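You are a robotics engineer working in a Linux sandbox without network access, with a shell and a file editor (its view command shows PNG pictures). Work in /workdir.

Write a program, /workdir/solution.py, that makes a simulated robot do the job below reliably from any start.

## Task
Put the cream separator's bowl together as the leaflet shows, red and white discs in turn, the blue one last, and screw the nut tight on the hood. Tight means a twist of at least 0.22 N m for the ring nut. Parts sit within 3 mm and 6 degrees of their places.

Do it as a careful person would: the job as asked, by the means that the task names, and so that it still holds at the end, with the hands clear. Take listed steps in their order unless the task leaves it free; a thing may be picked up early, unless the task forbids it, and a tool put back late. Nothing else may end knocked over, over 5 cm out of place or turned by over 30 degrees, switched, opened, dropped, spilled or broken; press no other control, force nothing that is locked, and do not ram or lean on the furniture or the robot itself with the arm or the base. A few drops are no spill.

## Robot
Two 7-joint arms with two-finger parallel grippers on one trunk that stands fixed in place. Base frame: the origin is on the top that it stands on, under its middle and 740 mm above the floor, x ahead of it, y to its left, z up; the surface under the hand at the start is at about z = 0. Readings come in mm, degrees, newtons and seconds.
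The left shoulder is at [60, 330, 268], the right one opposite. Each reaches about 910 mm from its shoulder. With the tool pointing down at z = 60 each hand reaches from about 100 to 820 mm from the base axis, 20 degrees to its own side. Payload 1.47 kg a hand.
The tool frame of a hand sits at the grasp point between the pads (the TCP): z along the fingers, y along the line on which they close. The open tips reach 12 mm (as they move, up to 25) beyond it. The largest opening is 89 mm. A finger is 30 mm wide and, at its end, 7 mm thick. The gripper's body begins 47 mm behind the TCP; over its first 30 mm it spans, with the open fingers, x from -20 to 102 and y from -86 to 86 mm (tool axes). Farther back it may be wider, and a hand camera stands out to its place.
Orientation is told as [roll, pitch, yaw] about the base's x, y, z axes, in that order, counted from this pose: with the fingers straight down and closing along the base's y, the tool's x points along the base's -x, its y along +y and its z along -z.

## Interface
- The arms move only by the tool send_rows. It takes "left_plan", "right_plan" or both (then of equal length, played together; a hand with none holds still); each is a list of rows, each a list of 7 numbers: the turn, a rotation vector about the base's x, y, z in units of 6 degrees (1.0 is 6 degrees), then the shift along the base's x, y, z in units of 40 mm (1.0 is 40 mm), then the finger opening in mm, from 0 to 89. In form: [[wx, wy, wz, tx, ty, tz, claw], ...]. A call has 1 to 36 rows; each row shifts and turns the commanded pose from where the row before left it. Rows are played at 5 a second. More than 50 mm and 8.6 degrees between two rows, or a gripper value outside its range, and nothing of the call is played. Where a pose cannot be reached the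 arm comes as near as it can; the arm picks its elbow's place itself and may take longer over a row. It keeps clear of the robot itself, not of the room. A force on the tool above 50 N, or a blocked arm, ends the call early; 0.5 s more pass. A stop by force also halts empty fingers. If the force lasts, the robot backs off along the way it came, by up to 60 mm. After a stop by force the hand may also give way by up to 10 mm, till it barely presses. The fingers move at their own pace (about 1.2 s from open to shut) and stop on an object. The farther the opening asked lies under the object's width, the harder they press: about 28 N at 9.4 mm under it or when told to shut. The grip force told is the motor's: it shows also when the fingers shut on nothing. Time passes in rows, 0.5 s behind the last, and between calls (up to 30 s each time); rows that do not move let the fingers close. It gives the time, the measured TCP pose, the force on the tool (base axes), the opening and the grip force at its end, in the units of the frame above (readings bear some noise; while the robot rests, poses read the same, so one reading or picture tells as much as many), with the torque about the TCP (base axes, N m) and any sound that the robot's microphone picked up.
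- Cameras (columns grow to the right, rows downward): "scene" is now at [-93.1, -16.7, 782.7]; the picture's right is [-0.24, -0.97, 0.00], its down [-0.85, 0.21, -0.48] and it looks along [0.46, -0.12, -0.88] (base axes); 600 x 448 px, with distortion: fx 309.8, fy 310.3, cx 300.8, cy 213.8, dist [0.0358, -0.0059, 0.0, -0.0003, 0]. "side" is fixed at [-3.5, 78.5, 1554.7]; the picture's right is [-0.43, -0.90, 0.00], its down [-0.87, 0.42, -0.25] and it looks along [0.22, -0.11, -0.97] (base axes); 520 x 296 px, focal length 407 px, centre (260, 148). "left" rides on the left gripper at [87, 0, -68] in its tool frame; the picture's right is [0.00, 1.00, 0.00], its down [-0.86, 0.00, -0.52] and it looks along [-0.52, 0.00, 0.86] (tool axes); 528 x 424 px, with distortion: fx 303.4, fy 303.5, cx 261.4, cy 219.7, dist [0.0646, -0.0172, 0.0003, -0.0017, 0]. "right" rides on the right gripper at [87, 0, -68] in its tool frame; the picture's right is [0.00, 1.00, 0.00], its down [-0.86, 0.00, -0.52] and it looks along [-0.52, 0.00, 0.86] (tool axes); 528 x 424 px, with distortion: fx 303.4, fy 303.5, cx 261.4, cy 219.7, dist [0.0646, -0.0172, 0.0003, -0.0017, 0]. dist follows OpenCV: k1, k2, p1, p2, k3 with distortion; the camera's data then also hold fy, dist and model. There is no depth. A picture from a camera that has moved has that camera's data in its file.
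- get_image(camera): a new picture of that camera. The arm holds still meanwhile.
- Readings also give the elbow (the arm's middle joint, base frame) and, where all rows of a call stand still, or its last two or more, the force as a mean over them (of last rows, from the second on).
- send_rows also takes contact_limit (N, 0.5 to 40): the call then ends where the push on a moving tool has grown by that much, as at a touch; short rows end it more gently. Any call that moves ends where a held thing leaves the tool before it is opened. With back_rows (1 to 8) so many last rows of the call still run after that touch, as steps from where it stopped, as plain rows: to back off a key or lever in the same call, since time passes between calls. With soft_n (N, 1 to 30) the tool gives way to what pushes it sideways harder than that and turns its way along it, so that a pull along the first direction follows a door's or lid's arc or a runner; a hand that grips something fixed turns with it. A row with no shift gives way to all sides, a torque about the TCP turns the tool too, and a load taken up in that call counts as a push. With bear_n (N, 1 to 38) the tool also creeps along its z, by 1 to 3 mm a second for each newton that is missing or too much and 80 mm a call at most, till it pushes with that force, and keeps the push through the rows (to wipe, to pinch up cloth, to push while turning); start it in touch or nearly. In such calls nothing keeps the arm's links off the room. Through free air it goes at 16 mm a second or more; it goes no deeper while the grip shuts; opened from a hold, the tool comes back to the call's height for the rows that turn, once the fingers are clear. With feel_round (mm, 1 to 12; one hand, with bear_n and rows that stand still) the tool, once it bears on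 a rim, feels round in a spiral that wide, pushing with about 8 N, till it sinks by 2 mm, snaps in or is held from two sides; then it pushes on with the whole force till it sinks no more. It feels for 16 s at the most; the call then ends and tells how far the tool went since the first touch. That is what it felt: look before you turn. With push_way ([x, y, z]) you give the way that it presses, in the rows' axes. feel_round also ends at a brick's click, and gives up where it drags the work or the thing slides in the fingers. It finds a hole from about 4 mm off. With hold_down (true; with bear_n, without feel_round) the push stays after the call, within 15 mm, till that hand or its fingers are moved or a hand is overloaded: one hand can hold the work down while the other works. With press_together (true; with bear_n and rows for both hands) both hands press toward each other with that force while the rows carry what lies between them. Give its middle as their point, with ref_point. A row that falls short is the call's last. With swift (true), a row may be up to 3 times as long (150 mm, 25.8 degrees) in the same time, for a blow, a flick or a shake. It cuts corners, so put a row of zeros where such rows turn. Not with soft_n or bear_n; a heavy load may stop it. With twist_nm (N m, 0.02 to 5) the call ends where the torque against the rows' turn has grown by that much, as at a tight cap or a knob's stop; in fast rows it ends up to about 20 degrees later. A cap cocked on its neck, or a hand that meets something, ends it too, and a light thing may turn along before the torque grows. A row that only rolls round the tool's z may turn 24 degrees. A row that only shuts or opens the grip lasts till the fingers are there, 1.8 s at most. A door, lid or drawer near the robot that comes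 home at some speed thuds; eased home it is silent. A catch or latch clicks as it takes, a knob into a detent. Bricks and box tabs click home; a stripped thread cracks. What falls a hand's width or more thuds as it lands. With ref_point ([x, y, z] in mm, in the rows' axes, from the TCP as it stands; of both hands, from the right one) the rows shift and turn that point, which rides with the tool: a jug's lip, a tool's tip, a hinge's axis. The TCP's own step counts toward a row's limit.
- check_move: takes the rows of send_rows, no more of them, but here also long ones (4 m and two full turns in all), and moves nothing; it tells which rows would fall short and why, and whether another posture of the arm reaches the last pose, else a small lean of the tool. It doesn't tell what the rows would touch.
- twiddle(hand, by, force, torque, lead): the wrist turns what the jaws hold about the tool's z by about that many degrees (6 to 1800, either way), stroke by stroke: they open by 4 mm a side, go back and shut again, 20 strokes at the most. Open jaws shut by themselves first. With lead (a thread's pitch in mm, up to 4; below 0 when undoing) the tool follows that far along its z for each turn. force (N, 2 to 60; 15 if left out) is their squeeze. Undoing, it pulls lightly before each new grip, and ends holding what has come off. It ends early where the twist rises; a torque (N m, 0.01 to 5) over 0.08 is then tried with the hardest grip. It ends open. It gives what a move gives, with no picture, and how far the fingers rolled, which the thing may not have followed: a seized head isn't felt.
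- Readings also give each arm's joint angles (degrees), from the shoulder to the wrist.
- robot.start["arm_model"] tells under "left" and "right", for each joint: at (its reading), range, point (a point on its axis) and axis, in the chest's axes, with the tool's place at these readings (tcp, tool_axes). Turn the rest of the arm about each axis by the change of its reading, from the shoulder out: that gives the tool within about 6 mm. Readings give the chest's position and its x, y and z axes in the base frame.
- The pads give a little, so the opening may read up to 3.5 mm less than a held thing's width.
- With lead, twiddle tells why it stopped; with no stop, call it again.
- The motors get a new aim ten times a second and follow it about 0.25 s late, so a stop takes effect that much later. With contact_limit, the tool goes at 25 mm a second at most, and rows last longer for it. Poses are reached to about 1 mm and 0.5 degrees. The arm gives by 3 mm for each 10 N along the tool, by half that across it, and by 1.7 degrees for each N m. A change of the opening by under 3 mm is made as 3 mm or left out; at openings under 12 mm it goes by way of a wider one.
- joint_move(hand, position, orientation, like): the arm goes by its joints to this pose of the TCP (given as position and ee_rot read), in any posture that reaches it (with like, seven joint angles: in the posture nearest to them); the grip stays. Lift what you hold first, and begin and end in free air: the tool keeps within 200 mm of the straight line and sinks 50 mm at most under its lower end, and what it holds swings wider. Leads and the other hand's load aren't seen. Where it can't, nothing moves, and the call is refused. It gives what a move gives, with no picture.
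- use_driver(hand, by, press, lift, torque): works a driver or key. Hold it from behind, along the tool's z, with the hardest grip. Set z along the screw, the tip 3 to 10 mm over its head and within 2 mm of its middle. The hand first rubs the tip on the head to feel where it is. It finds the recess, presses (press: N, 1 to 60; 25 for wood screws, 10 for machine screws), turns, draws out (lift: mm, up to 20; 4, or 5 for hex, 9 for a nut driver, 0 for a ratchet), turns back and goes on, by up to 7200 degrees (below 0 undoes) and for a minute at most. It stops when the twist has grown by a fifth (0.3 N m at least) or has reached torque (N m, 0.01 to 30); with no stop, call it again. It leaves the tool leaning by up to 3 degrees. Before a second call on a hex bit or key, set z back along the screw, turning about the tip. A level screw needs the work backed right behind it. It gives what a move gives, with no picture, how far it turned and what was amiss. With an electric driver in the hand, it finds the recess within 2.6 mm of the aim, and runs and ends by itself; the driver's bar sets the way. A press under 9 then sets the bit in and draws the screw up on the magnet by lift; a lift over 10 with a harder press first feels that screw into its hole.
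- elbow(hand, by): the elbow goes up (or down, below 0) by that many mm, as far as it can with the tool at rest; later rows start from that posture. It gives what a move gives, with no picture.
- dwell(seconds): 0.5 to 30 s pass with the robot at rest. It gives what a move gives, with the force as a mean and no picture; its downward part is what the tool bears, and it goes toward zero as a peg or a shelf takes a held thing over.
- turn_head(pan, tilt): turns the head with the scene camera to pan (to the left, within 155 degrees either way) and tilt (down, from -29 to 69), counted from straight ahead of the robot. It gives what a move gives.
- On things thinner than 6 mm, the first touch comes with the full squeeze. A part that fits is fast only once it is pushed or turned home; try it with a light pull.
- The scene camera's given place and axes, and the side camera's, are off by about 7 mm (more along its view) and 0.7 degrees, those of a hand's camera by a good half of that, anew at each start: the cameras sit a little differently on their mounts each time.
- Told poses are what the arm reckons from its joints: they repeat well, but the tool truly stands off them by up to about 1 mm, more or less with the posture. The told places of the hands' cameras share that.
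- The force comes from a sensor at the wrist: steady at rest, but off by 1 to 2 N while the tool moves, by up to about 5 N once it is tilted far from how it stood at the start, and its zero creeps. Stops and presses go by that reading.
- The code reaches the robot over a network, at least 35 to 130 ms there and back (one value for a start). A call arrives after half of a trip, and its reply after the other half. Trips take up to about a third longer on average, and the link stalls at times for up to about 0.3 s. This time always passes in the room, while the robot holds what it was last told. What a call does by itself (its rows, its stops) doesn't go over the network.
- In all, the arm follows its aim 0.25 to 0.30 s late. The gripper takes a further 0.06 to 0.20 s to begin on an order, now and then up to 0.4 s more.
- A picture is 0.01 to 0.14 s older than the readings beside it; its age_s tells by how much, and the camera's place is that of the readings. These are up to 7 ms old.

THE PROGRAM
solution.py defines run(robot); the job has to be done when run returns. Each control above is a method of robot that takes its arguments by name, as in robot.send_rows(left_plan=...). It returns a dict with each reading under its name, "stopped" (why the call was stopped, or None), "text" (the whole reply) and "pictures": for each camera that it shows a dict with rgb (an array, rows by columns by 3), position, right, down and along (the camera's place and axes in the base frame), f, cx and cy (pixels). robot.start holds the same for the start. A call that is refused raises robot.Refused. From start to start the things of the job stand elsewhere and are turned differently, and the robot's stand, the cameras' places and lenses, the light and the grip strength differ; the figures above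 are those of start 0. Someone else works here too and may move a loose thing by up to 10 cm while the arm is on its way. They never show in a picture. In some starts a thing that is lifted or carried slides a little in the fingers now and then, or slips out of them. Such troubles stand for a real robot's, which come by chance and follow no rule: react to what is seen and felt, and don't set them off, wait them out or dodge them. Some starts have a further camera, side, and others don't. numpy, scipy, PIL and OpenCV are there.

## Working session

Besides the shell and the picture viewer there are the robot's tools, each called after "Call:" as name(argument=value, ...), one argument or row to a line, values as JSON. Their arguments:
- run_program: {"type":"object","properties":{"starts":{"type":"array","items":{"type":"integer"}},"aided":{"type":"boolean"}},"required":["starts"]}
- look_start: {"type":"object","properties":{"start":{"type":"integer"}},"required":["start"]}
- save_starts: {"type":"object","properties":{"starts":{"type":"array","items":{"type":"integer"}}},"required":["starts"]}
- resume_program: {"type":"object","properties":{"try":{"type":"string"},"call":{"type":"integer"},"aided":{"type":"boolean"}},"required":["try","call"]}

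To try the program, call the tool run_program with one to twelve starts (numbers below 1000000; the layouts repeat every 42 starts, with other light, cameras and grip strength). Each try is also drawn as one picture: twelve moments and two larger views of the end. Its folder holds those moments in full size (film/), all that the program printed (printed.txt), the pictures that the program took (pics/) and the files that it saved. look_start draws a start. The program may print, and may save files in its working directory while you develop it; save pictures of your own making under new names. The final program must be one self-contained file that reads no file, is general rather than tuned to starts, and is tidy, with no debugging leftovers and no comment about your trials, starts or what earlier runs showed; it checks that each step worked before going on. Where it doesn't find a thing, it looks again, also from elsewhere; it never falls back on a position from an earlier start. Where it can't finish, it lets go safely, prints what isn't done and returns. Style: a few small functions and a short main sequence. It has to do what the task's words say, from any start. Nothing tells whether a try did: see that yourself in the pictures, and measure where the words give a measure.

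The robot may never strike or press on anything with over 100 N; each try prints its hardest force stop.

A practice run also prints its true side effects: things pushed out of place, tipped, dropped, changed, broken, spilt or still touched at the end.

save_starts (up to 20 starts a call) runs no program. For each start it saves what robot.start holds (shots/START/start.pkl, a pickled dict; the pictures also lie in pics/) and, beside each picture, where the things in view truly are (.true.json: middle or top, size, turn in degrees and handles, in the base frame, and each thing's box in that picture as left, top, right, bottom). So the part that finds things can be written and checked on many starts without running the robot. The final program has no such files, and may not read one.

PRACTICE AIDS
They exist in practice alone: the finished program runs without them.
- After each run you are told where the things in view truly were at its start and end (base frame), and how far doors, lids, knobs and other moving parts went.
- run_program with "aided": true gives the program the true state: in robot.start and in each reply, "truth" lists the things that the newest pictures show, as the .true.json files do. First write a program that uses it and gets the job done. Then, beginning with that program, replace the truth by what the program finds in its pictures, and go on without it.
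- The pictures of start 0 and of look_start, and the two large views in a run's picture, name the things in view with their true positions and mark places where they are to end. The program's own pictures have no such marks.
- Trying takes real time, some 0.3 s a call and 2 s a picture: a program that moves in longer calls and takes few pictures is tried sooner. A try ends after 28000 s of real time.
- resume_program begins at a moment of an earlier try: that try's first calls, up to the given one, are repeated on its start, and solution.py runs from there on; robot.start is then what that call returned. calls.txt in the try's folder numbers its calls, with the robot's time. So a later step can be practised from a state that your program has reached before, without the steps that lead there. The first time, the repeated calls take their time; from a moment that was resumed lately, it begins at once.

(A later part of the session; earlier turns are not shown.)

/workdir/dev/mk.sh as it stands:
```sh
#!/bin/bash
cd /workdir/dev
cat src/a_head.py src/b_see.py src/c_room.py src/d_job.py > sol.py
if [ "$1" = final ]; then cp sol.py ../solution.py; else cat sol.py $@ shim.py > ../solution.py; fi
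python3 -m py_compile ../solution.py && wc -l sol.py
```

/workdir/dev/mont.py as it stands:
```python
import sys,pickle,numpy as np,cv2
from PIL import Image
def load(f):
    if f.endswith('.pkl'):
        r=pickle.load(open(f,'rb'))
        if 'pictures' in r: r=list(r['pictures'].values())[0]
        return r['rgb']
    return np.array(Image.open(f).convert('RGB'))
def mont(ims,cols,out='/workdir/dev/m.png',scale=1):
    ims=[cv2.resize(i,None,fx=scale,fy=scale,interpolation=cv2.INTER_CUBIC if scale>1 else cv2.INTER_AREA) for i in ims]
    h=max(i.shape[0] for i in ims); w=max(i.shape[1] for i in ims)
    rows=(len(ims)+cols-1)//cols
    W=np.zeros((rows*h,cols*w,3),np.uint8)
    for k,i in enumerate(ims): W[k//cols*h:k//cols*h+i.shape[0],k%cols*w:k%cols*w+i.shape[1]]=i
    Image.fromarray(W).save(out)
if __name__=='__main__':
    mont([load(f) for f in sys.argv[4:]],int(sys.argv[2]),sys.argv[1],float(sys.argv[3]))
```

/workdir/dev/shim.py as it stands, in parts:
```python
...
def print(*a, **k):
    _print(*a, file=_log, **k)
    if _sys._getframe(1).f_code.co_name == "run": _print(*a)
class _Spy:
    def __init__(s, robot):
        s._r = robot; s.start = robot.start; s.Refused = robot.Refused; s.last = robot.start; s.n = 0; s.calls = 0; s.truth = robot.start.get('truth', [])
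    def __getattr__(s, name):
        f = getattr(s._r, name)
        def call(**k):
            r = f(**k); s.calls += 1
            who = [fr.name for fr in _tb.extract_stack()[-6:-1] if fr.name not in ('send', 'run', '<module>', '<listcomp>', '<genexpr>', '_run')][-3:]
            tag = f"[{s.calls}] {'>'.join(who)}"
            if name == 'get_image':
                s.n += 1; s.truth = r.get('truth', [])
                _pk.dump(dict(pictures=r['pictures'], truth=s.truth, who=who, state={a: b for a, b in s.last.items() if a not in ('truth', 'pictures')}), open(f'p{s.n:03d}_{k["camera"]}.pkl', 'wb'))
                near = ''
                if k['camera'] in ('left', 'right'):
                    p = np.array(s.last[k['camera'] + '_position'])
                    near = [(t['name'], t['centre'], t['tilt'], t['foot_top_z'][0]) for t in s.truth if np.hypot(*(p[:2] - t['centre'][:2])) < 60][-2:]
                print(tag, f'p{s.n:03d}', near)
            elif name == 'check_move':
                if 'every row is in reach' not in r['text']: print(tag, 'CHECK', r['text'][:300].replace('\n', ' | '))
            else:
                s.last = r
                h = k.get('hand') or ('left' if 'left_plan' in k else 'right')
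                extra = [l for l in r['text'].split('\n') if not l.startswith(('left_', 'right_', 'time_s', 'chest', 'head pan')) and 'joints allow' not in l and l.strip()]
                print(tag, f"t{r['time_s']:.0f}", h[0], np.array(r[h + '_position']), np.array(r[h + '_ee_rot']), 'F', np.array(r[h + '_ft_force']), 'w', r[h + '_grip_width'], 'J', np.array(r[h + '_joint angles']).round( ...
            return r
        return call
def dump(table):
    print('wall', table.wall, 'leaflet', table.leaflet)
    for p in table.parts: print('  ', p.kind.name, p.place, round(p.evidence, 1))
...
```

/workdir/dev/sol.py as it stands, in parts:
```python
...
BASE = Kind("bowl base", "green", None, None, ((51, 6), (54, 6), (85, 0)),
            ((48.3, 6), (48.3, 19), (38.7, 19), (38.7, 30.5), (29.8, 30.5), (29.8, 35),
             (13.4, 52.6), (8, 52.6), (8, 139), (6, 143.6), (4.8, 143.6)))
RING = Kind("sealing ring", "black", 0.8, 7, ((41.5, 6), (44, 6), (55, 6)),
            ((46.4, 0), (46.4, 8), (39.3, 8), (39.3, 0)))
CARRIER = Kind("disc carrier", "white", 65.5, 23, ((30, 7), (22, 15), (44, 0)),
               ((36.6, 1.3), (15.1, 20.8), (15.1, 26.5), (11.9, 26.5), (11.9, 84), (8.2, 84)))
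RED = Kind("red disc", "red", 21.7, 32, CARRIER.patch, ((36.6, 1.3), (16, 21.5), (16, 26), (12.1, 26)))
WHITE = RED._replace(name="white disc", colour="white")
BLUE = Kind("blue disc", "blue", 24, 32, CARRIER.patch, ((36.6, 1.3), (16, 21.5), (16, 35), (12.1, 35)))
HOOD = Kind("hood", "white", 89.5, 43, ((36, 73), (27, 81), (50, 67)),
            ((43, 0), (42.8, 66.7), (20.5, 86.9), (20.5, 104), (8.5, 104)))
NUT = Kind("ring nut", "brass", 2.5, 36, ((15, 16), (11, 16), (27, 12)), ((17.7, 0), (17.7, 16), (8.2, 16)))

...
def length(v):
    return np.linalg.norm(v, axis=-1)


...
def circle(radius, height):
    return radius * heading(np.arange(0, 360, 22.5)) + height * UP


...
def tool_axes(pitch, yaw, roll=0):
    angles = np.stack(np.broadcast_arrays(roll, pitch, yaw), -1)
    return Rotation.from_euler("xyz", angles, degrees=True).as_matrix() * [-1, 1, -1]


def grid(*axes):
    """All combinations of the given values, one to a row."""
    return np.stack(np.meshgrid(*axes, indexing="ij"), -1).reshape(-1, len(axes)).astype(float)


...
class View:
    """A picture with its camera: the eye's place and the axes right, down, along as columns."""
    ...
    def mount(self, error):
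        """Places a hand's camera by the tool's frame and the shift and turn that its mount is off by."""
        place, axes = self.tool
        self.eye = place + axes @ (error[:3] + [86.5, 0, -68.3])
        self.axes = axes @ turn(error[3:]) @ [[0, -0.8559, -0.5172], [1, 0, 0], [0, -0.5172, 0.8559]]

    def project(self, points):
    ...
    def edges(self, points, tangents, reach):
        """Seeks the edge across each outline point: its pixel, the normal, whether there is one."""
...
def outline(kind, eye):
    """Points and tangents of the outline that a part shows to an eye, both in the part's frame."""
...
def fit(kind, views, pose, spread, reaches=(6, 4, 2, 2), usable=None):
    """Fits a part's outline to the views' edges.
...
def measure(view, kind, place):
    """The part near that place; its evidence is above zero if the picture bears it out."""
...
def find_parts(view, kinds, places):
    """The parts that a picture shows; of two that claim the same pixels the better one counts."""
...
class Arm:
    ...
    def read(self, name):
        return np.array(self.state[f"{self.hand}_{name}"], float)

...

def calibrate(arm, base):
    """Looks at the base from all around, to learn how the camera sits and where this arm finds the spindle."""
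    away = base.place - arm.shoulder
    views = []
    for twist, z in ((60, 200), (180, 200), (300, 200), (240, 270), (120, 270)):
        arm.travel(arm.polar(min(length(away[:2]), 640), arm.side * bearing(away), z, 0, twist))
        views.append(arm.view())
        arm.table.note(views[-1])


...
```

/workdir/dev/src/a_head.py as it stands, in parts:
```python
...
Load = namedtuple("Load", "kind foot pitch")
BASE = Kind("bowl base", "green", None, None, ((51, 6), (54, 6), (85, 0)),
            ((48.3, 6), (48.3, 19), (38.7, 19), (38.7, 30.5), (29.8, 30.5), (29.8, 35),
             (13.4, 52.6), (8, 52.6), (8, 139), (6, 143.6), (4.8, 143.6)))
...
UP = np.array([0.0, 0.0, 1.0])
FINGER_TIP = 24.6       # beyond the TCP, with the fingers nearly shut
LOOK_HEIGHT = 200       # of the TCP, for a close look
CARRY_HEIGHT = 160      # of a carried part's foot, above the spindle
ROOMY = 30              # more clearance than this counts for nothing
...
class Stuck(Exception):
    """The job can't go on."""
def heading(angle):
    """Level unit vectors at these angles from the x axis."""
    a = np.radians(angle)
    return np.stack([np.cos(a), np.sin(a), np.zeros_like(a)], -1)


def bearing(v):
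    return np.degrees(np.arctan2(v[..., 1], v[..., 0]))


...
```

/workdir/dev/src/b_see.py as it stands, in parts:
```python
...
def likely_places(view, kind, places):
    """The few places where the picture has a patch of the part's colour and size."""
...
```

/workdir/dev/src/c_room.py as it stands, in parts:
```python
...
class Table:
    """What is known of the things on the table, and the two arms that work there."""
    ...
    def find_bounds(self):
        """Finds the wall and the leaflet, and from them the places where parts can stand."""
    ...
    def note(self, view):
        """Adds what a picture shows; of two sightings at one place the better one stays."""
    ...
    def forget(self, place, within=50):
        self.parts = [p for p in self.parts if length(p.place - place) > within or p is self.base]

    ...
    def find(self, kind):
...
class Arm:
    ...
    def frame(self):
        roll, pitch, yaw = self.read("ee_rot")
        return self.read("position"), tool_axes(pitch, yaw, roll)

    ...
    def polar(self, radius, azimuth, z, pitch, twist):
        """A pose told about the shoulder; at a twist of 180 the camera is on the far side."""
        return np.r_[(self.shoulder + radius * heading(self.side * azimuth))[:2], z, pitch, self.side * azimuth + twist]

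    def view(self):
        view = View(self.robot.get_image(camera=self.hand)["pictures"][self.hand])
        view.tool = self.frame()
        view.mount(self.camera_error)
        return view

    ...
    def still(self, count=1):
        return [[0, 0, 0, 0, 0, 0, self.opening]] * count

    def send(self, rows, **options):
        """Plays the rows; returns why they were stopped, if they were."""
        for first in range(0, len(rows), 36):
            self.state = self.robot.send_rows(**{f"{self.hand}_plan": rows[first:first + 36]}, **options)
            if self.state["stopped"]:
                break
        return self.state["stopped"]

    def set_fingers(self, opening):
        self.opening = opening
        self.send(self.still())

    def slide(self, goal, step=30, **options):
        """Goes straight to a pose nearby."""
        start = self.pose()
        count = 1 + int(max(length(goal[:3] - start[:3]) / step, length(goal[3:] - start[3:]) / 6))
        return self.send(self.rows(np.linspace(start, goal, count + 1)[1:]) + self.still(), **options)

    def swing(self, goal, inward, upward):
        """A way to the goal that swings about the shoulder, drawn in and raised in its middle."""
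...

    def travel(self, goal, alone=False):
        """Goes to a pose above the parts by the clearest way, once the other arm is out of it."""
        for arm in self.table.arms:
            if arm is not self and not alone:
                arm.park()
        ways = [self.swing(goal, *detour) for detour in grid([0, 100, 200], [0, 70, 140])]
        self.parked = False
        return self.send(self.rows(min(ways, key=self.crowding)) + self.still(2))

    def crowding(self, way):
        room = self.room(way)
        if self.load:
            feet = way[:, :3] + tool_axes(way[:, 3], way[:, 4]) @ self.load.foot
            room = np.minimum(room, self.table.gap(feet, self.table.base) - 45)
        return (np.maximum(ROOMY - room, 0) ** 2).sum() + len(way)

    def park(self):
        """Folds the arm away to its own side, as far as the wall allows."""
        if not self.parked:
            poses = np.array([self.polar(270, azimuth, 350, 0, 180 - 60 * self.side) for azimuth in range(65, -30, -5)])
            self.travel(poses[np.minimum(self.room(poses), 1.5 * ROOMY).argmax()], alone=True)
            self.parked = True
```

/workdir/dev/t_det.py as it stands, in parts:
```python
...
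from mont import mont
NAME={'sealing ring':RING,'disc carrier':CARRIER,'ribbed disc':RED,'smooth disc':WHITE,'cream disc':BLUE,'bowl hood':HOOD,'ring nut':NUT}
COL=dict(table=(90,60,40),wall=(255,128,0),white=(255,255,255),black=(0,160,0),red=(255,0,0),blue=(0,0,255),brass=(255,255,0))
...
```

```bash
cd /workdir/dev; sed -i 's/^class _Spy:/_log = open("log.txt", "w", buffering=1); _print = print\ndef print(*a, **k):\n    _print(*a, file=_log, **k)\n    if _sys._getframe(1).f_code.co_name == "run": _print(*a)\nclass _Spy:/' shim.py
cat > t_cal.py <<'EOF'
exec(open('sol.py').read())
import pickle,glob,sys,time
from mont import mont
np.set_printoptions(precision=2,suppress=True,linewidth=200)
def load(f,err=np.zeros(6)):
    r=pickle.load(open(f,'rb')); h=list(r['pictures'])[0]; v=View(r['pictures'][h]); v.rec=r; v.hand=h; v.f=f
    if h!='scene':
        ro,pi,ya=r['state'][h+'_ee_rot']; v.tool=(np.array(r['state'][h+'_position']),tool_axes(pi,ya,ro)); v.mount(err)
    return v
def draw(v,kind,foot,axes=np.eye(3),sc=3,half=80):
    P,T=outline(kind,(v.eye-foot)@axes); uv=v.project(foot+P@axes.T); px,n,ok=v.edges(foot+P@axes.T,T@axes.T,2); ok=ok&(length(px-uv)<1)
    x0,y0=((uv.max(0)+uv.min(0))/2-half).astype(int)
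    im=cv2.warpAffine(v.pic['rgb'],np.float32([[sc,0,-x0*sc],[0,sc,-y0*sc]]),(int(2*half*sc),int(2*half*sc)),flags=cv2.INTER_CUBIC)
    im=(255*(im/255.)**0.7).astype(np.uint8)
    for k,p in enumerate(uv): cv2.circle(im,tuple(np.round((p-[x0,y0])*sc).astype(int)),1,(0,255,0) if ok[k] else (255,0,255),-1)
    return im
def cal(views,place):
    near=place+grid(np.arange(-40,41,3),np.arange(-40,41,3),[0])
    seen=[find_parts(v,[BASE],near) for v in views[:3]]
    print('  ',[(s[0].place,round(s[0].evidence,1)) if s else None for s in seen])
    P=np.array([s[0].place for s in seen]); mid=P.mean(0)
    bias=np.mean([(mid-p)@v.tool[1] for p,v in zip(P,views)],0)
    def pose(x,v):
        v.mount(x[:6]+[*bias,0,0,0]); return mid+[*x[6:],0],np.eye(3)
    x,share,n=fit(BASE,views,pose,(5,5,5,.5,.5,.5,5,5),(6,4,3,2,2))
    return x[:6]+[*bias,0,0,0],mid+[*x[6:],0],share
if __name__=='__main__':
  ims=[]
  for d in sys.argv[1:]:
    V=[load(f) for f in sorted(glob.glob(f'../runs/{d}/p0*.pkl'))]
    for h in('right','left'):
        vs=[v for v in V if v.hand==h and 'calibrate' in v.rec['who']]; place=vs[0].tool[0]*[1,1,0]
        for sub in (vs[:3],vs):
            for v in vs: v.mount(np.zeros(6))
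            t=time.time(); e,p,sh=cal(sub,place); print(d,h,e,p,round(sh,2),round(time.time()-t,1))
        for v in vs: v.mount(e)
        print('   per view',*[measure(v,BASE,p).place[:2]-p[:2] for v in vs])
        NAME={'sealing ring':RING,'disc carrier':CARRIER,'ribbed disc':RED,'smooth disc':WHITE,'cream disc':BLUE,'bowl hood':HOOD,'ring nut':NUT}
        E=[]
        for v in vs:
            for t in v.rec['truth']:
                if t['name'] in NAME:
                    m=measure(v,NAME[t['name']],np.r_[t['centre'][:2],0])
                    if m.evidence>2: E.append(m.place[:2]-t['centre'][:2])
        print('   parts',len(E),np.mean(E,0),np.std(E,0))
        ims+=[draw(v,BASE,p) for v in vs[:2]]
  mont(ims,4)
EOF
python3 t_cal.py 011_start0 011_start23
```

```text
   [(array([ 330.46, -194.8 ,    0.  ]), np.float64(3.0)), (array([ 323.49, -201.34,    0.  ]), np.float64(5.2)), (array([ 333.49, -204.29,    0.  ]), np.float64(4.2))]
011_start0 right [ 2.45  1.8   1.69  0.23  0.45 -0.  ] [ 329.   -200.01    0.  ] 0.88 0.1
   [(array([ 330.46, -194.8 ,    0.  ]), np.float64(3.0)), (array([ 323.49, -201.34,    0.  ]), np.float64(5.2)), (array([ 333.49, -204.29,    0.  ]), np.float64(4.2))]
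011_start0 right [2.53 1.78 1.93 0.21 0.39 0.03] [ 329.04 -199.96    0.  ] 0.9 0.2
   per view [-0.12 -0.46] [-0.21 -0.07] [ 0.43 -0.31] [0.09 0.36] [-0.03  0.14]
   parts 21 [-1.1   0.05] [1.38 1.16]
   [(array([ 330.71, -207.87,    0.  ]), np.float64(0.5)), (array([ 336.63, -195.26,    0.  ]), np.float64(2.3)), (array([ 322.44, -195.88,    0.  ]), np.float64(1.1))]
011_start0 left [ 2.    7.62 -5.05 -0.22  0.23  0.01] [ 329.69 -199.49    0.  ] 0.89 0.1
   [(array([ 330.71, -207.87,    0.  ]), np.float64(0.5)), (array([ 336.63, -195.26,    0.  ]), np.float64(2.3)), (array([ 322.44, -195.88,    0.  ]), np.float64(1.1))]
011_start0 left [ 1.78  7.6  -5.66 -0.25  0.35  0.05] [ 329.66 -199.41    0.  ] 0.91 0.2
   per view [-0.01 -0.04] [ 0.03 -0.08] [ 0.04 -0.08] [-0.17  0.14] [-0.1  -0.02]
   parts 23 [-0.55  0.75] [0.83 0.82]
   [None, (array([ 380.43, -187.93,    0.  ]), np.float64(0.4)), (array([ 369.73, -187.62,    0.  ]), np.float64(0.8))]Traceback (most recent call last):
  File "/workdir/dev/t_cal.py", line 35, in <module>
    t=time.time(); e,p,sh=cal(sub,place); print(d,h,e,p,round(sh,2),round(time.time()-t,1))
                          ~~~^^^^^^^^^^^
  File "/workdir/dev/t_cal.py", line 21, in cal
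    P=np.array([s[0].place for s in seen]); mid=P.mean(0)
                ~^^^
IndexError: list index out of range
```

View /workdir/dev/m.png

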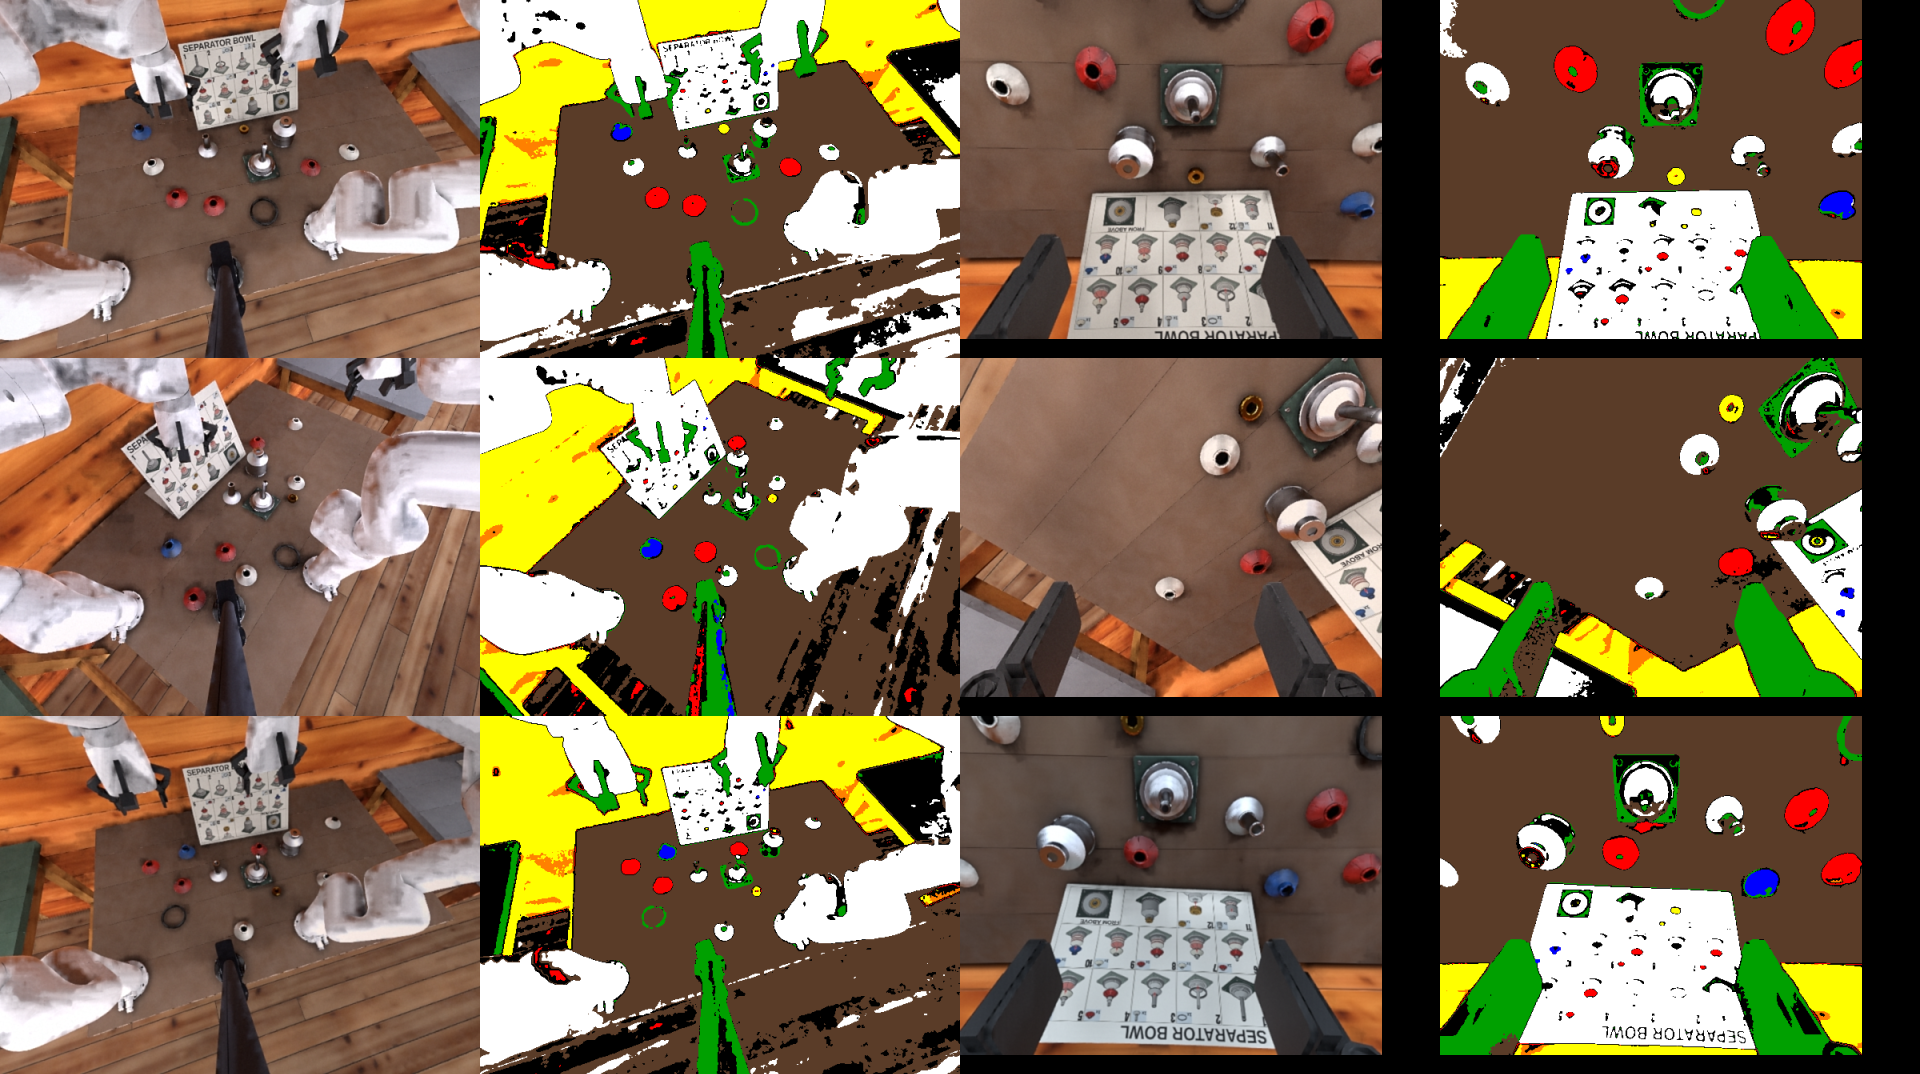

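```bash
cd /workdir/dev; python3 - <<'EOF'
s=open('t_cal.py').read()
a=s.index("    seen=[find_parts"); b=s.index("    bias=np.mean")
s=s[:a]+"    P=np.array([next(likely_places(v,BASE,near),place) for v in views[:3]]); mid=P.mean(0); print('   ',P[:,:2].ravel())\n"+s[b:]
open('t_cal.py','w').write(s)
EOF
python3 t_cal.py 011_start0 011_start23
```

```text
    [ 327.2  -194.    323.87 -201.    332.3  -203.6 ]
011_start0 right [ 2.48  1.77  1.67  0.23  0.45 -0.02] [ 329.   -200.01    0.  ] 0.88 0.1
    [ 327.2  -194.    323.87 -201.    332.3  -203.6 ]
011_start0 right [2.46 1.75 1.96 0.21 0.41 0.02] [ 329.04 -199.97    0.  ] 0.91 0.1
   per view [-0.12 -0.44] [-0.22 -0.07] [ 0.41 -0.3 ] [0.09 0.36] [-0.03  0.15]
   parts 21 [-1.09  0.04] [1.32 1.12]
    [ 332.8  -209.1   336.05 -193.85  321.8  -197.1 ]
011_start0 left [ 2.14  7.64 -4.99 -0.22  0.2   0.02] [ 329.69 -199.5     0.  ] 0.89 0.1
    [ 332.8  -209.1   336.05 -193.85  321.8  -197.1 ]
011_start0 left [ 1.83  7.61 -5.66 -0.25  0.34  0.05] [ 329.66 -199.41    0.  ] 0.91 0.1
   per view [-0.02 -0.04] [ 0.04 -0.1 ] [ 0.05 -0.08] [-0.17  0.14] [-0.09 -0.01]
   parts 23 [-0.54  0.76] [0.85 0.85]
    [ 373.56 -195.73  378.7  -187.8   370.07 -188.92]
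011_start23 right [-2.73  0.27 -5.27 -0.01 -0.23 -0.01] [ 374.24 -190.56    0.  ] 0.87 0.1
    [ 373.56 -195.73  378.7  -187.8   370.07 -188.92]
011_start23 right [-2.77  0.01 -5.26 -0.08 -0.24 -0.02] [ 374.31 -190.52    0.  ] 0.87 0.1
   per view [-0.12  0.1 ] [-0.04 -0.06] [ 0.13 -0.16] [0.03 0.07] [0.27 0.05]
   parts 20 [-0.57  0.06] [0.89 0.9 ]
    [ 370.11 -191.26  375.04 -194.47  373.33 -187.61]
011_start23 left [-2.56  0.46  3.88  0.01 -0.21 -0.  ] [ 374.5  -190.76    0.  ] 0.87 0.1
    [ 370.11 -191.26  375.04 -194.47  373.33 -187.61]
011_start23 left [-2.27  0.23  4.01 -0.04 -0.29 -0.06] [ 374.54 -190.72    0.  ] 0.89 0.1
   per view [0.21 0.02] [-0.06 -0.07] [-0.09 -0.15] [0.22 0.09] [ 0.03 -0.03]
   parts 18 [-0.66  0.24] [1.21 0.72]
```

View /workdir/dev/m.png

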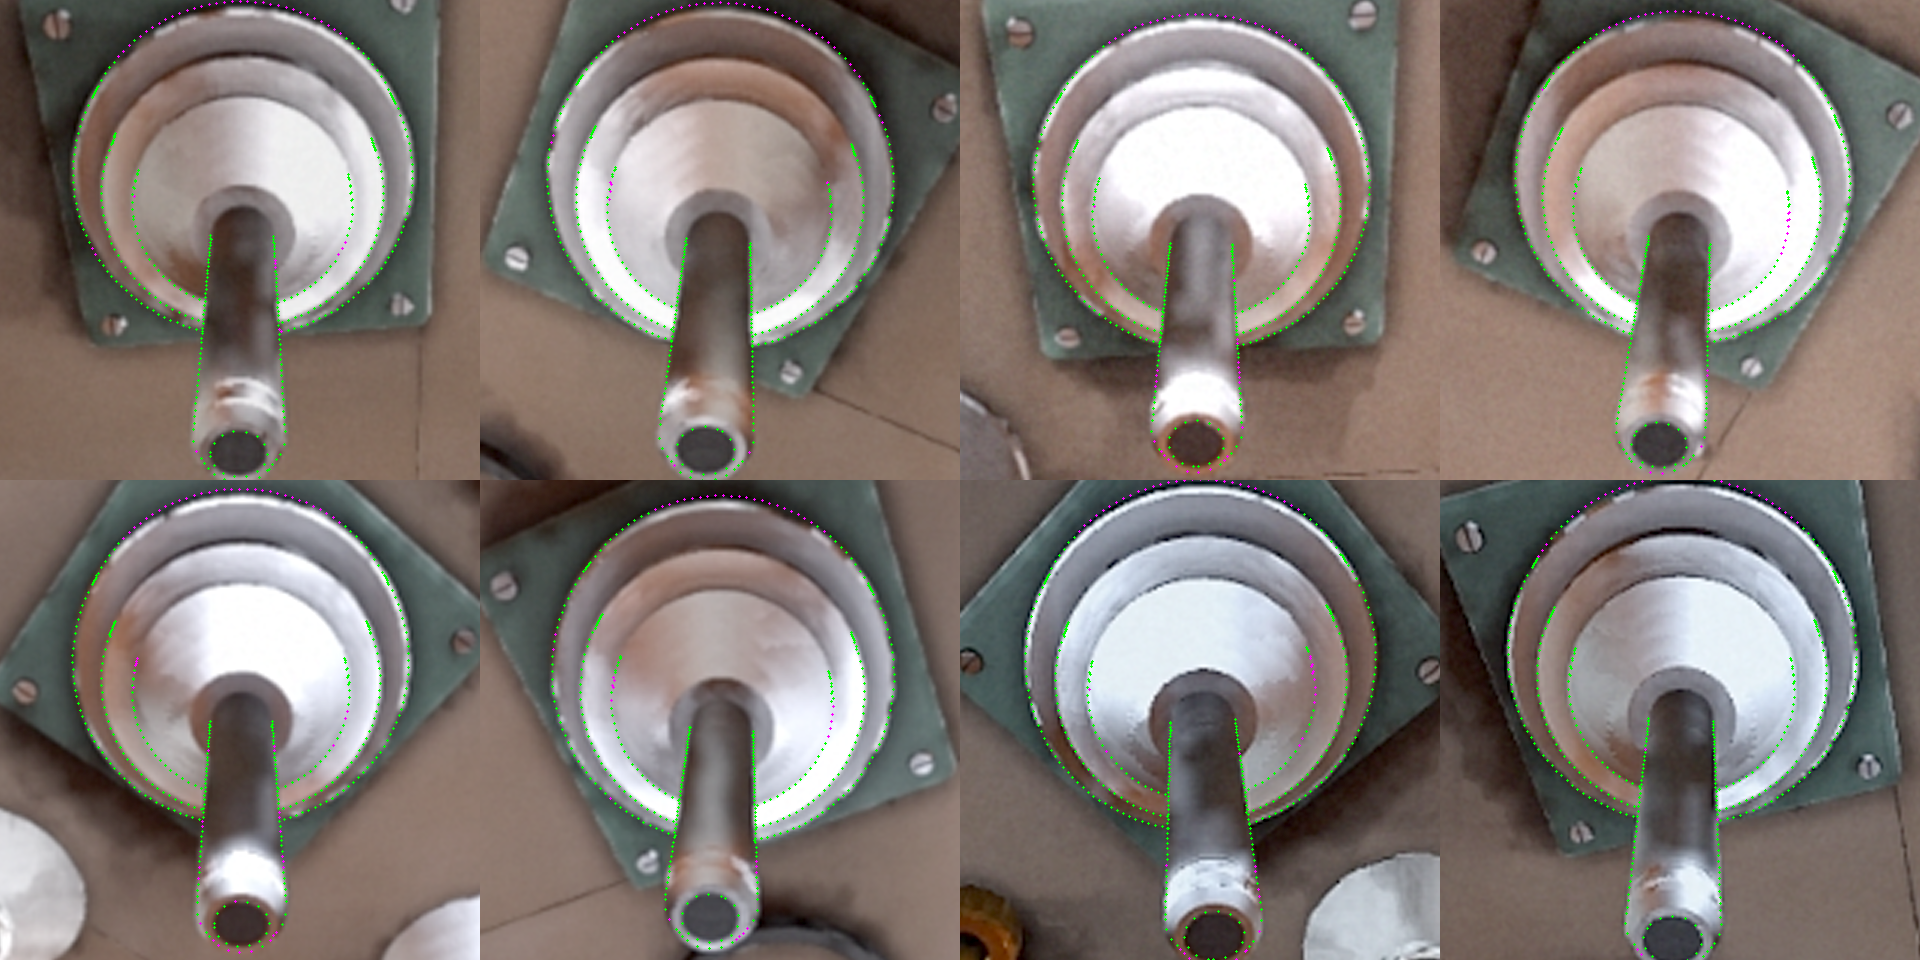

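```bash
cd /workdir/dev; cat > t_cal2.py <<'EOF'
import t_cal
from t_cal import *
NAME={'sealing ring':RING,'disc carrier':CARRIER,'ribbed disc':RED,'smooth disc':WHITE,'cream disc':BLUE,'bowl hood':HOOD,'ring nut':NUT}
S=[]
for d in sys.argv[1:]:
    V=[load(f) for f in sorted(glob.glob(f'../runs/{d}/p0*.pkl'))]
    S+=[[v for v in V if v.hand==h and 'calibrate' in v.rec['who']] for h in('right','left')]
for z0 in (6,9,11,13,15,17):
    t_cal.BASE=BASE._replace(profile=((48.3,z0),)+BASE.profile[1:]); out=[]; E=[]
    for vs in S:
        for v in vs: v.mount(np.zeros(6))
        e,p,sh=cal(vs,vs[0].tool[0]*[1,1,0]); out.append([sh,e[0],e[2],e[4]])
        for v in vs:
            v.mount(e)
            for t in v.rec['truth']:
                if t['name'] in NAME:
                    m=measure(v,NAME[t['name']],np.r_[t['centre'][:2],0])
                    if m.evidence>2: E.append(np.r_[m.place[:2]-t['centre'][:2],0]@v.tool[1])
    print(z0,np.ravel(out),np.mean(E,0)[:2],np.std(E,0)[:2])
EOF
python3 t_cal2.py 011_start0 011_start23
```

```text
    [ 327.2  -194.    323.87 -201.    332.3  -203.6 ]
    [ 332.8  -209.1   336.05 -193.85  321.8  -197.1 ]
    [ 373.56 -195.73  378.7  -187.8   370.07 -188.92]
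    [ 370.11 -191.26  375.04 -194.47  373.33 -187.61]
6 [ 0.91  2.46  1.96  0.41  0.91  1.83 -5.66  0.34  0.87 -2.77 -5.26 -0.24  0.89 -2.27  4.01 -0.29] [-0.37 -0.21] [1.01 1.24]
    [ 327.2  -194.    323.87 -201.    332.3  -203.6 ]
    [ 332.8  -209.1   336.05 -193.85  321.8  -197.1 ]
    [ 373.56 -195.73  378.7  -187.8   370.07 -188.92]
    [ 370.11 -191.26  375.04 -194.47  373.33 -187.61]
9 [ 0.91  2.86  1.9   0.34  0.93  1.97 -5.6   0.31  0.89 -2.6  -5.26 -0.27  0.91 -2.12  4.06 -0.32] [-0.5  -0.23] [1.07 1.26]
    [ 327.2  -194.    323.87 -201.    332.3  -203.6 ]
    [ 332.8  -209.1   336.05 -193.85  321.8  -197.1 ]
    [ 373.56 -195.73  378.7  -187.8   370.07 -188.92]
    [ 370.11 -191.26  375.04 -194.47  373.33 -187.61]
11 [ 0.93  2.94  1.96  0.32  0.95  1.96 -5.45  0.29  0.91 -2.51 -5.16 -0.29  0.92 -2.05  4.1  -0.34] [-0.56 -0.22] [1.1  1.26]
    [ 327.2  -194.    323.87 -201.    332.3  -203.6 ]
    [ 332.8  -209.1   336.05 -193.85  321.8  -197.1 ]
    [ 373.56 -195.73  378.7  -187.8   370.07 -188.92]
    [ 370.11 -191.26  375.04 -194.47  373.33 -187.61]
13 [ 0.94  2.99  2.1   0.29  0.95  1.93 -5.28  0.27  0.93 -2.42 -5.11 -0.32  0.94 -2.03  4.25 -0.36] [-0.62 -0.22] [1.11 1.25]
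    [ 327.2  -194.    323.87 -201.    332.3  -203.6 ]
    [ 332.8  -209.1   336.05 -193.85  321.8  -197.1 ]
    [ 373.56 -195.73  378.7  -187.8   370.07 -188.92]
    [ 370.11 -191.26  375.04 -194.47  373.33 -187.61]
15 [ 0.95  2.92  2.28  0.28  0.95  1.85 -5.05  0.26  0.93 -2.52 -4.94 -0.32  0.94 -2.05  4.4  -0.38] [-0.7  -0.22] [1.09 1.25]
    [ 327.2  -194.    323.87 -201.    332.3  -203.6 ]
    [ 332.8  -209.1   336.05 -193.85  321.8  -197.1 ]
    [ 373.56 -195.73  378.7  -187.8   370.07 -188.92]
    [ 370.11 -191.26  375.04 -194.47  373.33 -187.61]
17 [ 0.95  2.68  2.45  0.3   0.95  1.59 -4.77  0.27  0.93 -2.66 -4.73 -0.32  0.94 -2.19  4.61 -0.38] [-0.64 -0.23] [1.01 1.19]
```

```bash
cd /workdir/dev; sed -i 's/((48.3, 6), (48.3, 19)/((48.3, 13), (48.3, 19)/' src/a_head.py
python3 - <<'EOF'
s=open('/workdir/dev/src/c_room.py').read()
a=s.index("    def travel("); b=s.index("    def crowding")
s=s[:a]+'''    def way_to(self, goal):
        return min((self.swing(goal, *detour) for detour in grid([0, 100, 200], [0, 70, 140])), key=self.crowding)

    def take_turn(self):
        for arm in self.table.arms:
            if arm is not self:
                arm.park()

    def travel(self, goal):
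        """Goes to a pose above the parts by the clearest way, once the other arm is out of it."""
        self.take_turn()
        self.parked = False
        return self.send(self.rows(self.way_to(goal)) + self.still(2))

    def reaches(self, *poses):
        self.take_turn()
        rows = self.rows(np.r_[self.way_to(poses[0])[::4], poses])
        return "every row is in reach" in self.robot.check_move(**{f"{self.hand}_plan": rows})["text"]

'''+s[b:]
s=s.replace('''            self.travel(poses[np.minimum(self.room(poses), 1.5 * ROOMY).argmax()], alone=True)
''','''            self.send(self.rows(self.way_to(poses[np.minimum(self.room(poses), 1.5 * ROOMY).argmax()])))
''')
open('/workdir/dev/src/c_room.py','w').write(s)
EOF
cat > src/d_job.py <<'EOF'
# ---------------------------------------------------------------- the job

def calibrate(arm):
    """Looks at the base from all around, to learn how the camera sits and where this arm finds the spindle."""
    place, views = arm.table.base.place, []
    away = place - arm.shoulder
    for twist, z in ((60, 200), (180, 200), (300, 200), (240, 270), (120, 270)):
        arm.travel(arm.polar(min(length(away[:2]), 640), arm.side * bearing(away), z, 0, twist))
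        views.append(arm.view())
    near = place + grid(np.arange(-60, 61, 3), np.arange(-60, 61, 3), [0])
    seen = np.array([next(likely_places(view, BASE, near), place) for view in views[:3]])
    bias = np.mean([(seen.mean(0) - p) @ view.tool[1] for p, view in zip(seen, views)], 0)
    guess = np.r_[bias, 0, 0, 0, seen.mean(0)[:2]]

    def pose(x, view):
        view.mount((guess + x)[:6])
        return np.r_[(guess + x)[6:], 0], np.eye(3)

    x, share, _ = fit(BASE, views, pose, (5, 5, 5, 0.5, 0.5, 0.5, 5, 5), (8, 6, 4, 3, 2, 2))
    print('cal', guess + x, share)
    if share < 0.7:
        raise Stuck("the spindle can't be measured")
    arm.camera_error, arm.spindle = (guess + x)[:6], np.r_[(guess + x)[6:], 0]


def holds(kind):
    """The ways to hold a part. The ring is taken by its wall, aslant, so that the hand passes the spindle."""
    for pitch, aside in grid([45], [-42.8, 42.8]) if kind is RING else grid([0, 15, -15, 27, -27], [0]):
        tip = np.array([-11 * np.sign(pitch), aside, FINGER_TIP])
        height = kind.grip + 4 * abs(heading(pitch)[1])
        yield Load(kind, tip - height * UP @ tool_axes(pitch, 0), pitch)


def pose_for(load, foot, yaw):
    """The pose that puts the load's foot there."""
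    return np.r_[foot - tool_axes(load.pitch, yaw) @ load.foot, load.pitch, yaw]


def raised(pose, by):
    return pose + [0, 0, by, 0, 0]


def backed(pose, by):
    """The pose drawn back along the tool till it is that much higher."""
    along = tool_axes(*pose[3:])[:, 2]
    return pose + np.r_[by * along / along[2], 0, 0]


def stances(arm, load, foot, but):
    """The poses that have the load's foot there, best first, each with a mark for its clearance."""
    marked = []
    for twist in range(45, 316, 15):
        pose = pose_for(load, foot, bearing(foot - arm.shoulder) + twist)
        ends = [raised(pose, CARRY_HEIGHT - foot[2]), backed(pose, LOOK_HEIGHT - pose[2])]
        room = arm.room(np.linspace([pose] * 2, ends, 4).reshape(-1, 5), but).min()
        marked.append((min(room, ROOMY) + 0.02 * min(room, 80) - 0.02 * abs(twist - 180), pose))
    return sorted(marked, key=lambda entry: -entry[0])


def plan_grip(table, part, seat):
    """Picks the arm, the hold and the yaw for a part, with an eye on putting it in."""
    options = []
    for arm in table.arms:
        for load in holds(part.kind):
            onward = stances(arm, load, arm.spindle + seat * UP, table.base)[0][0]
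            cost = 0.3 * abs(load.pitch) + 10 * (onward < 10) + 0.01 * length(part.place - arm.shoulder)
            options += [(mark - cost, arm, load, pose) for mark, pose in stances(arm, load, part.place, part)[:6] if mark > 0]
    for mark, arm, load, pose in sorted(options, key=lambda option: -option[0]):
        if arm.reaches(backed(pose, LOOK_HEIGHT - pose[2]), pose, raised(pose, CARRY_HEIGHT)):
            print('plan', part.kind.name, part.place, arm.hand, load.foot, pose, mark)
            return arm, load, pose[4]
    raise Stuck(f"no hand gets at the {part.kind.name}")


def look_closely(arm, part):
    """The part as the hand's camera finds it now, or None if it isn't there any more."""
    arm.table.forget(part.place)
    arm.table.note(arm.view())
    return next((p for p in arm.table.parts if p.kind is part.kind and length(p.place - part.place) < 30), None)


def holding(arm):
    return bool(arm.load) and abs(arm.read("grip_width") - arm.load.kind.width) < 4


def pick(table, kind, seat):
    """Tries to take a part of this kind off the table; returns the arm that has it, or None."""
    part = table.find(kind)
    arm, load, yaw = plan_grip(table, part, seat)
    pose = pose_for(load, part.place, yaw)
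    arm.opening = kind.width + 18
    arm.travel(backed(pose, LOOK_HEIGHT - pose[2]))
    above = arm.pose()
    part = look_closely(arm, part)
    if not part:
        return None
    print('seen', part.place, part.evidence)
    pose = pose_for(load, part.place, yaw)
    if arm.slide(backed(pose, 45), contact_limit=4):
        arm.slide(above)
        return None
    again = measure(arm.view(), kind, part.place)
    print('again', again.place, again.evidence)
    arm.slide(pose, contact_limit=4)
    arm.set_fingers(max(kind.width - 14, 0))
    place, axes = arm.frame()
    arm.load = load._replace(foot=np.where([1, 0, 1], (part.place - place) @ axes, load.foot))
    print('hold', (part.place - place) @ axes)
    table.forget(part.place)
    if holding(arm):
        arm.slide(raised(pose, CARRY_HEIGHT), step=20)
    if holding(arm):
        return arm
    let_go(arm)
    return None


def let_go(arm):
    """Opens the fingers and takes the hand up."""
    kind, arm.load = arm.load.kind, None
    arm.set_fingers(kind.width + (7 if kind is RING else 14))
    arm.slide(raised(arm.pose(), max(LOOK_HEIGHT + 20 - arm.pose()[2], 0)))


def lower(arm, goal):
    """Lowers the load over the spindle to the goal's height, feeling for the way where it catches."""
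    for _ in range(4):
        arm.slide(raised(goal, -2), contact_limit=3)
        if not holding(arm) or arm.pose()[2] < goal[2] + 3:
            return holding(arm)
        arm.send(arm.still(3), bear_n=4, feel_round=4, push_way=[0, 0, -1])
        goal = np.r_[arm.pose()[:2], goal[2:]]
    return False


def put_on(arm, seat):
    """Carries the load to the spindle and lets it down to its seat."""
    kind = arm.load.kind
    lowest = {RING: 33, CARRIER: seat, HOOD: seat, NUT: 141}.get(kind, max(seat, 55))
    for _, goal in stances(arm, arm.load, arm.spindle + lowest * UP, arm.table.base):
        if arm.reaches(raised(goal, CARRY_HEIGHT - lowest), goal):
            break
    arm.travel(raised(goal, CARRY_HEIGHT - lowest))
    arm.view()
    print('goal', goal)
    done = holding(arm) and lower(arm, goal)
    arm.view()
    if done and kind is NUT:
        for _ in range(3):
            arm.state = arm.robot.twiddle(hand=arm.hand, by=1800, force=15, torque=0.35, lead=2)
            if arm.state["stopped"]:
                break
    let_go(arm)
    arm.view()
    return done


def run(robot):
    table = Table(robot)
    try:
        table.find_bounds()
        table.base = table.find(BASE)._replace(evidence=np.inf)
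        table.parts.append(table.base)
        for arm in table.arms[::-1]:
            calibrate(arm)
        dump(table)
        while table.steps:
            kind, seat = table.steps[0]
            for _ in range(4):
                arm = pick(table, kind, seat)
                if arm and put_on(arm, seat):
                    break
            else:
                raise Stuck(f"the {kind.name} doesn't go on")
            table.steps.pop(0)
    except Stuck as why:
        print(f"Not done: {why}.")
    for arm in table.arms:
        arm.park()
EOF
./mk.sh
```

```text
648 sol.py
```

Call:
run_program(
  starts=[0],
  aided=true,
)

```text
start 0: the program ran to its end; ended at 638 s after 249 calls; force stops 0; side effects: none; picture: runs/012_start0/film.png
truly, at the start (base frame, mm): sealing ring middle [162.0, -162.0, 4.0], turned -108.0 degrees; disc carrier middle [448.0, -25.0, 42.0], turned -82.0 degrees; ribbed disc middle [222.0, -6.0, 13.0], turned -114.0 degrees; smooth disc middle [135.0, -455.0, 13.0], turned 30.0 degrees; ribbed disc middle [286.0, -374.0, 13.0], turned 72.0 degrees; smooth disc middle [421.0, 179.0, 13.0], turned 148.0 degrees; ribbed disc middle [278.0, 112.0, 13.0], turned -128.0 degrees; smooth disc middle [315.0, -539.0, 13.0], turned -64.0 degrees; cream disc middle [585.0, 213.0, 18.0], turned -146.0 degrees; bowl hood middle [434.0, -313.0, 52.0], turned 82.0 degrees; ring nut middle [503.0, -178.0, 8.0], turned 122.0 degrees; separator leaflet middle [648.0, -210.0, 133.0], turned -88.0 degrees
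truly, at the end (base frame, mm): sealing ring middle [330.0, -200.0, 24.0], turned -36.0 degrees; disc carrier middle [330.0, -200.0, 76.0], turned -93.0 degrees; ribbed disc middle [330.0, -200.0, 55.0], turned -155.0 degrees; smooth disc middle [329.0, -200.0, 79.0], turned 118.0 degrees; ribbed disc middle [330.0, -200.0, 87.0], turned 124.0 degrees; smooth disc middle [330.0, -200.0, 63.0], turned 110.0 degrees; ribbed disc middle [330.0, -200.0, 71.0], turned -146.0 degrees; smooth disc middle [330.0, -200.0, 95.0], turned 2.0 degrees; cream disc middle [330.0, -200.0, 107.0], turned 162.0 degrees; bowl hood middle [330.0, -200.0, 80.0], turned 104.0 degrees; ring nut middle [330.0, -200.0, 140.0], turned 155.0 degrees
```

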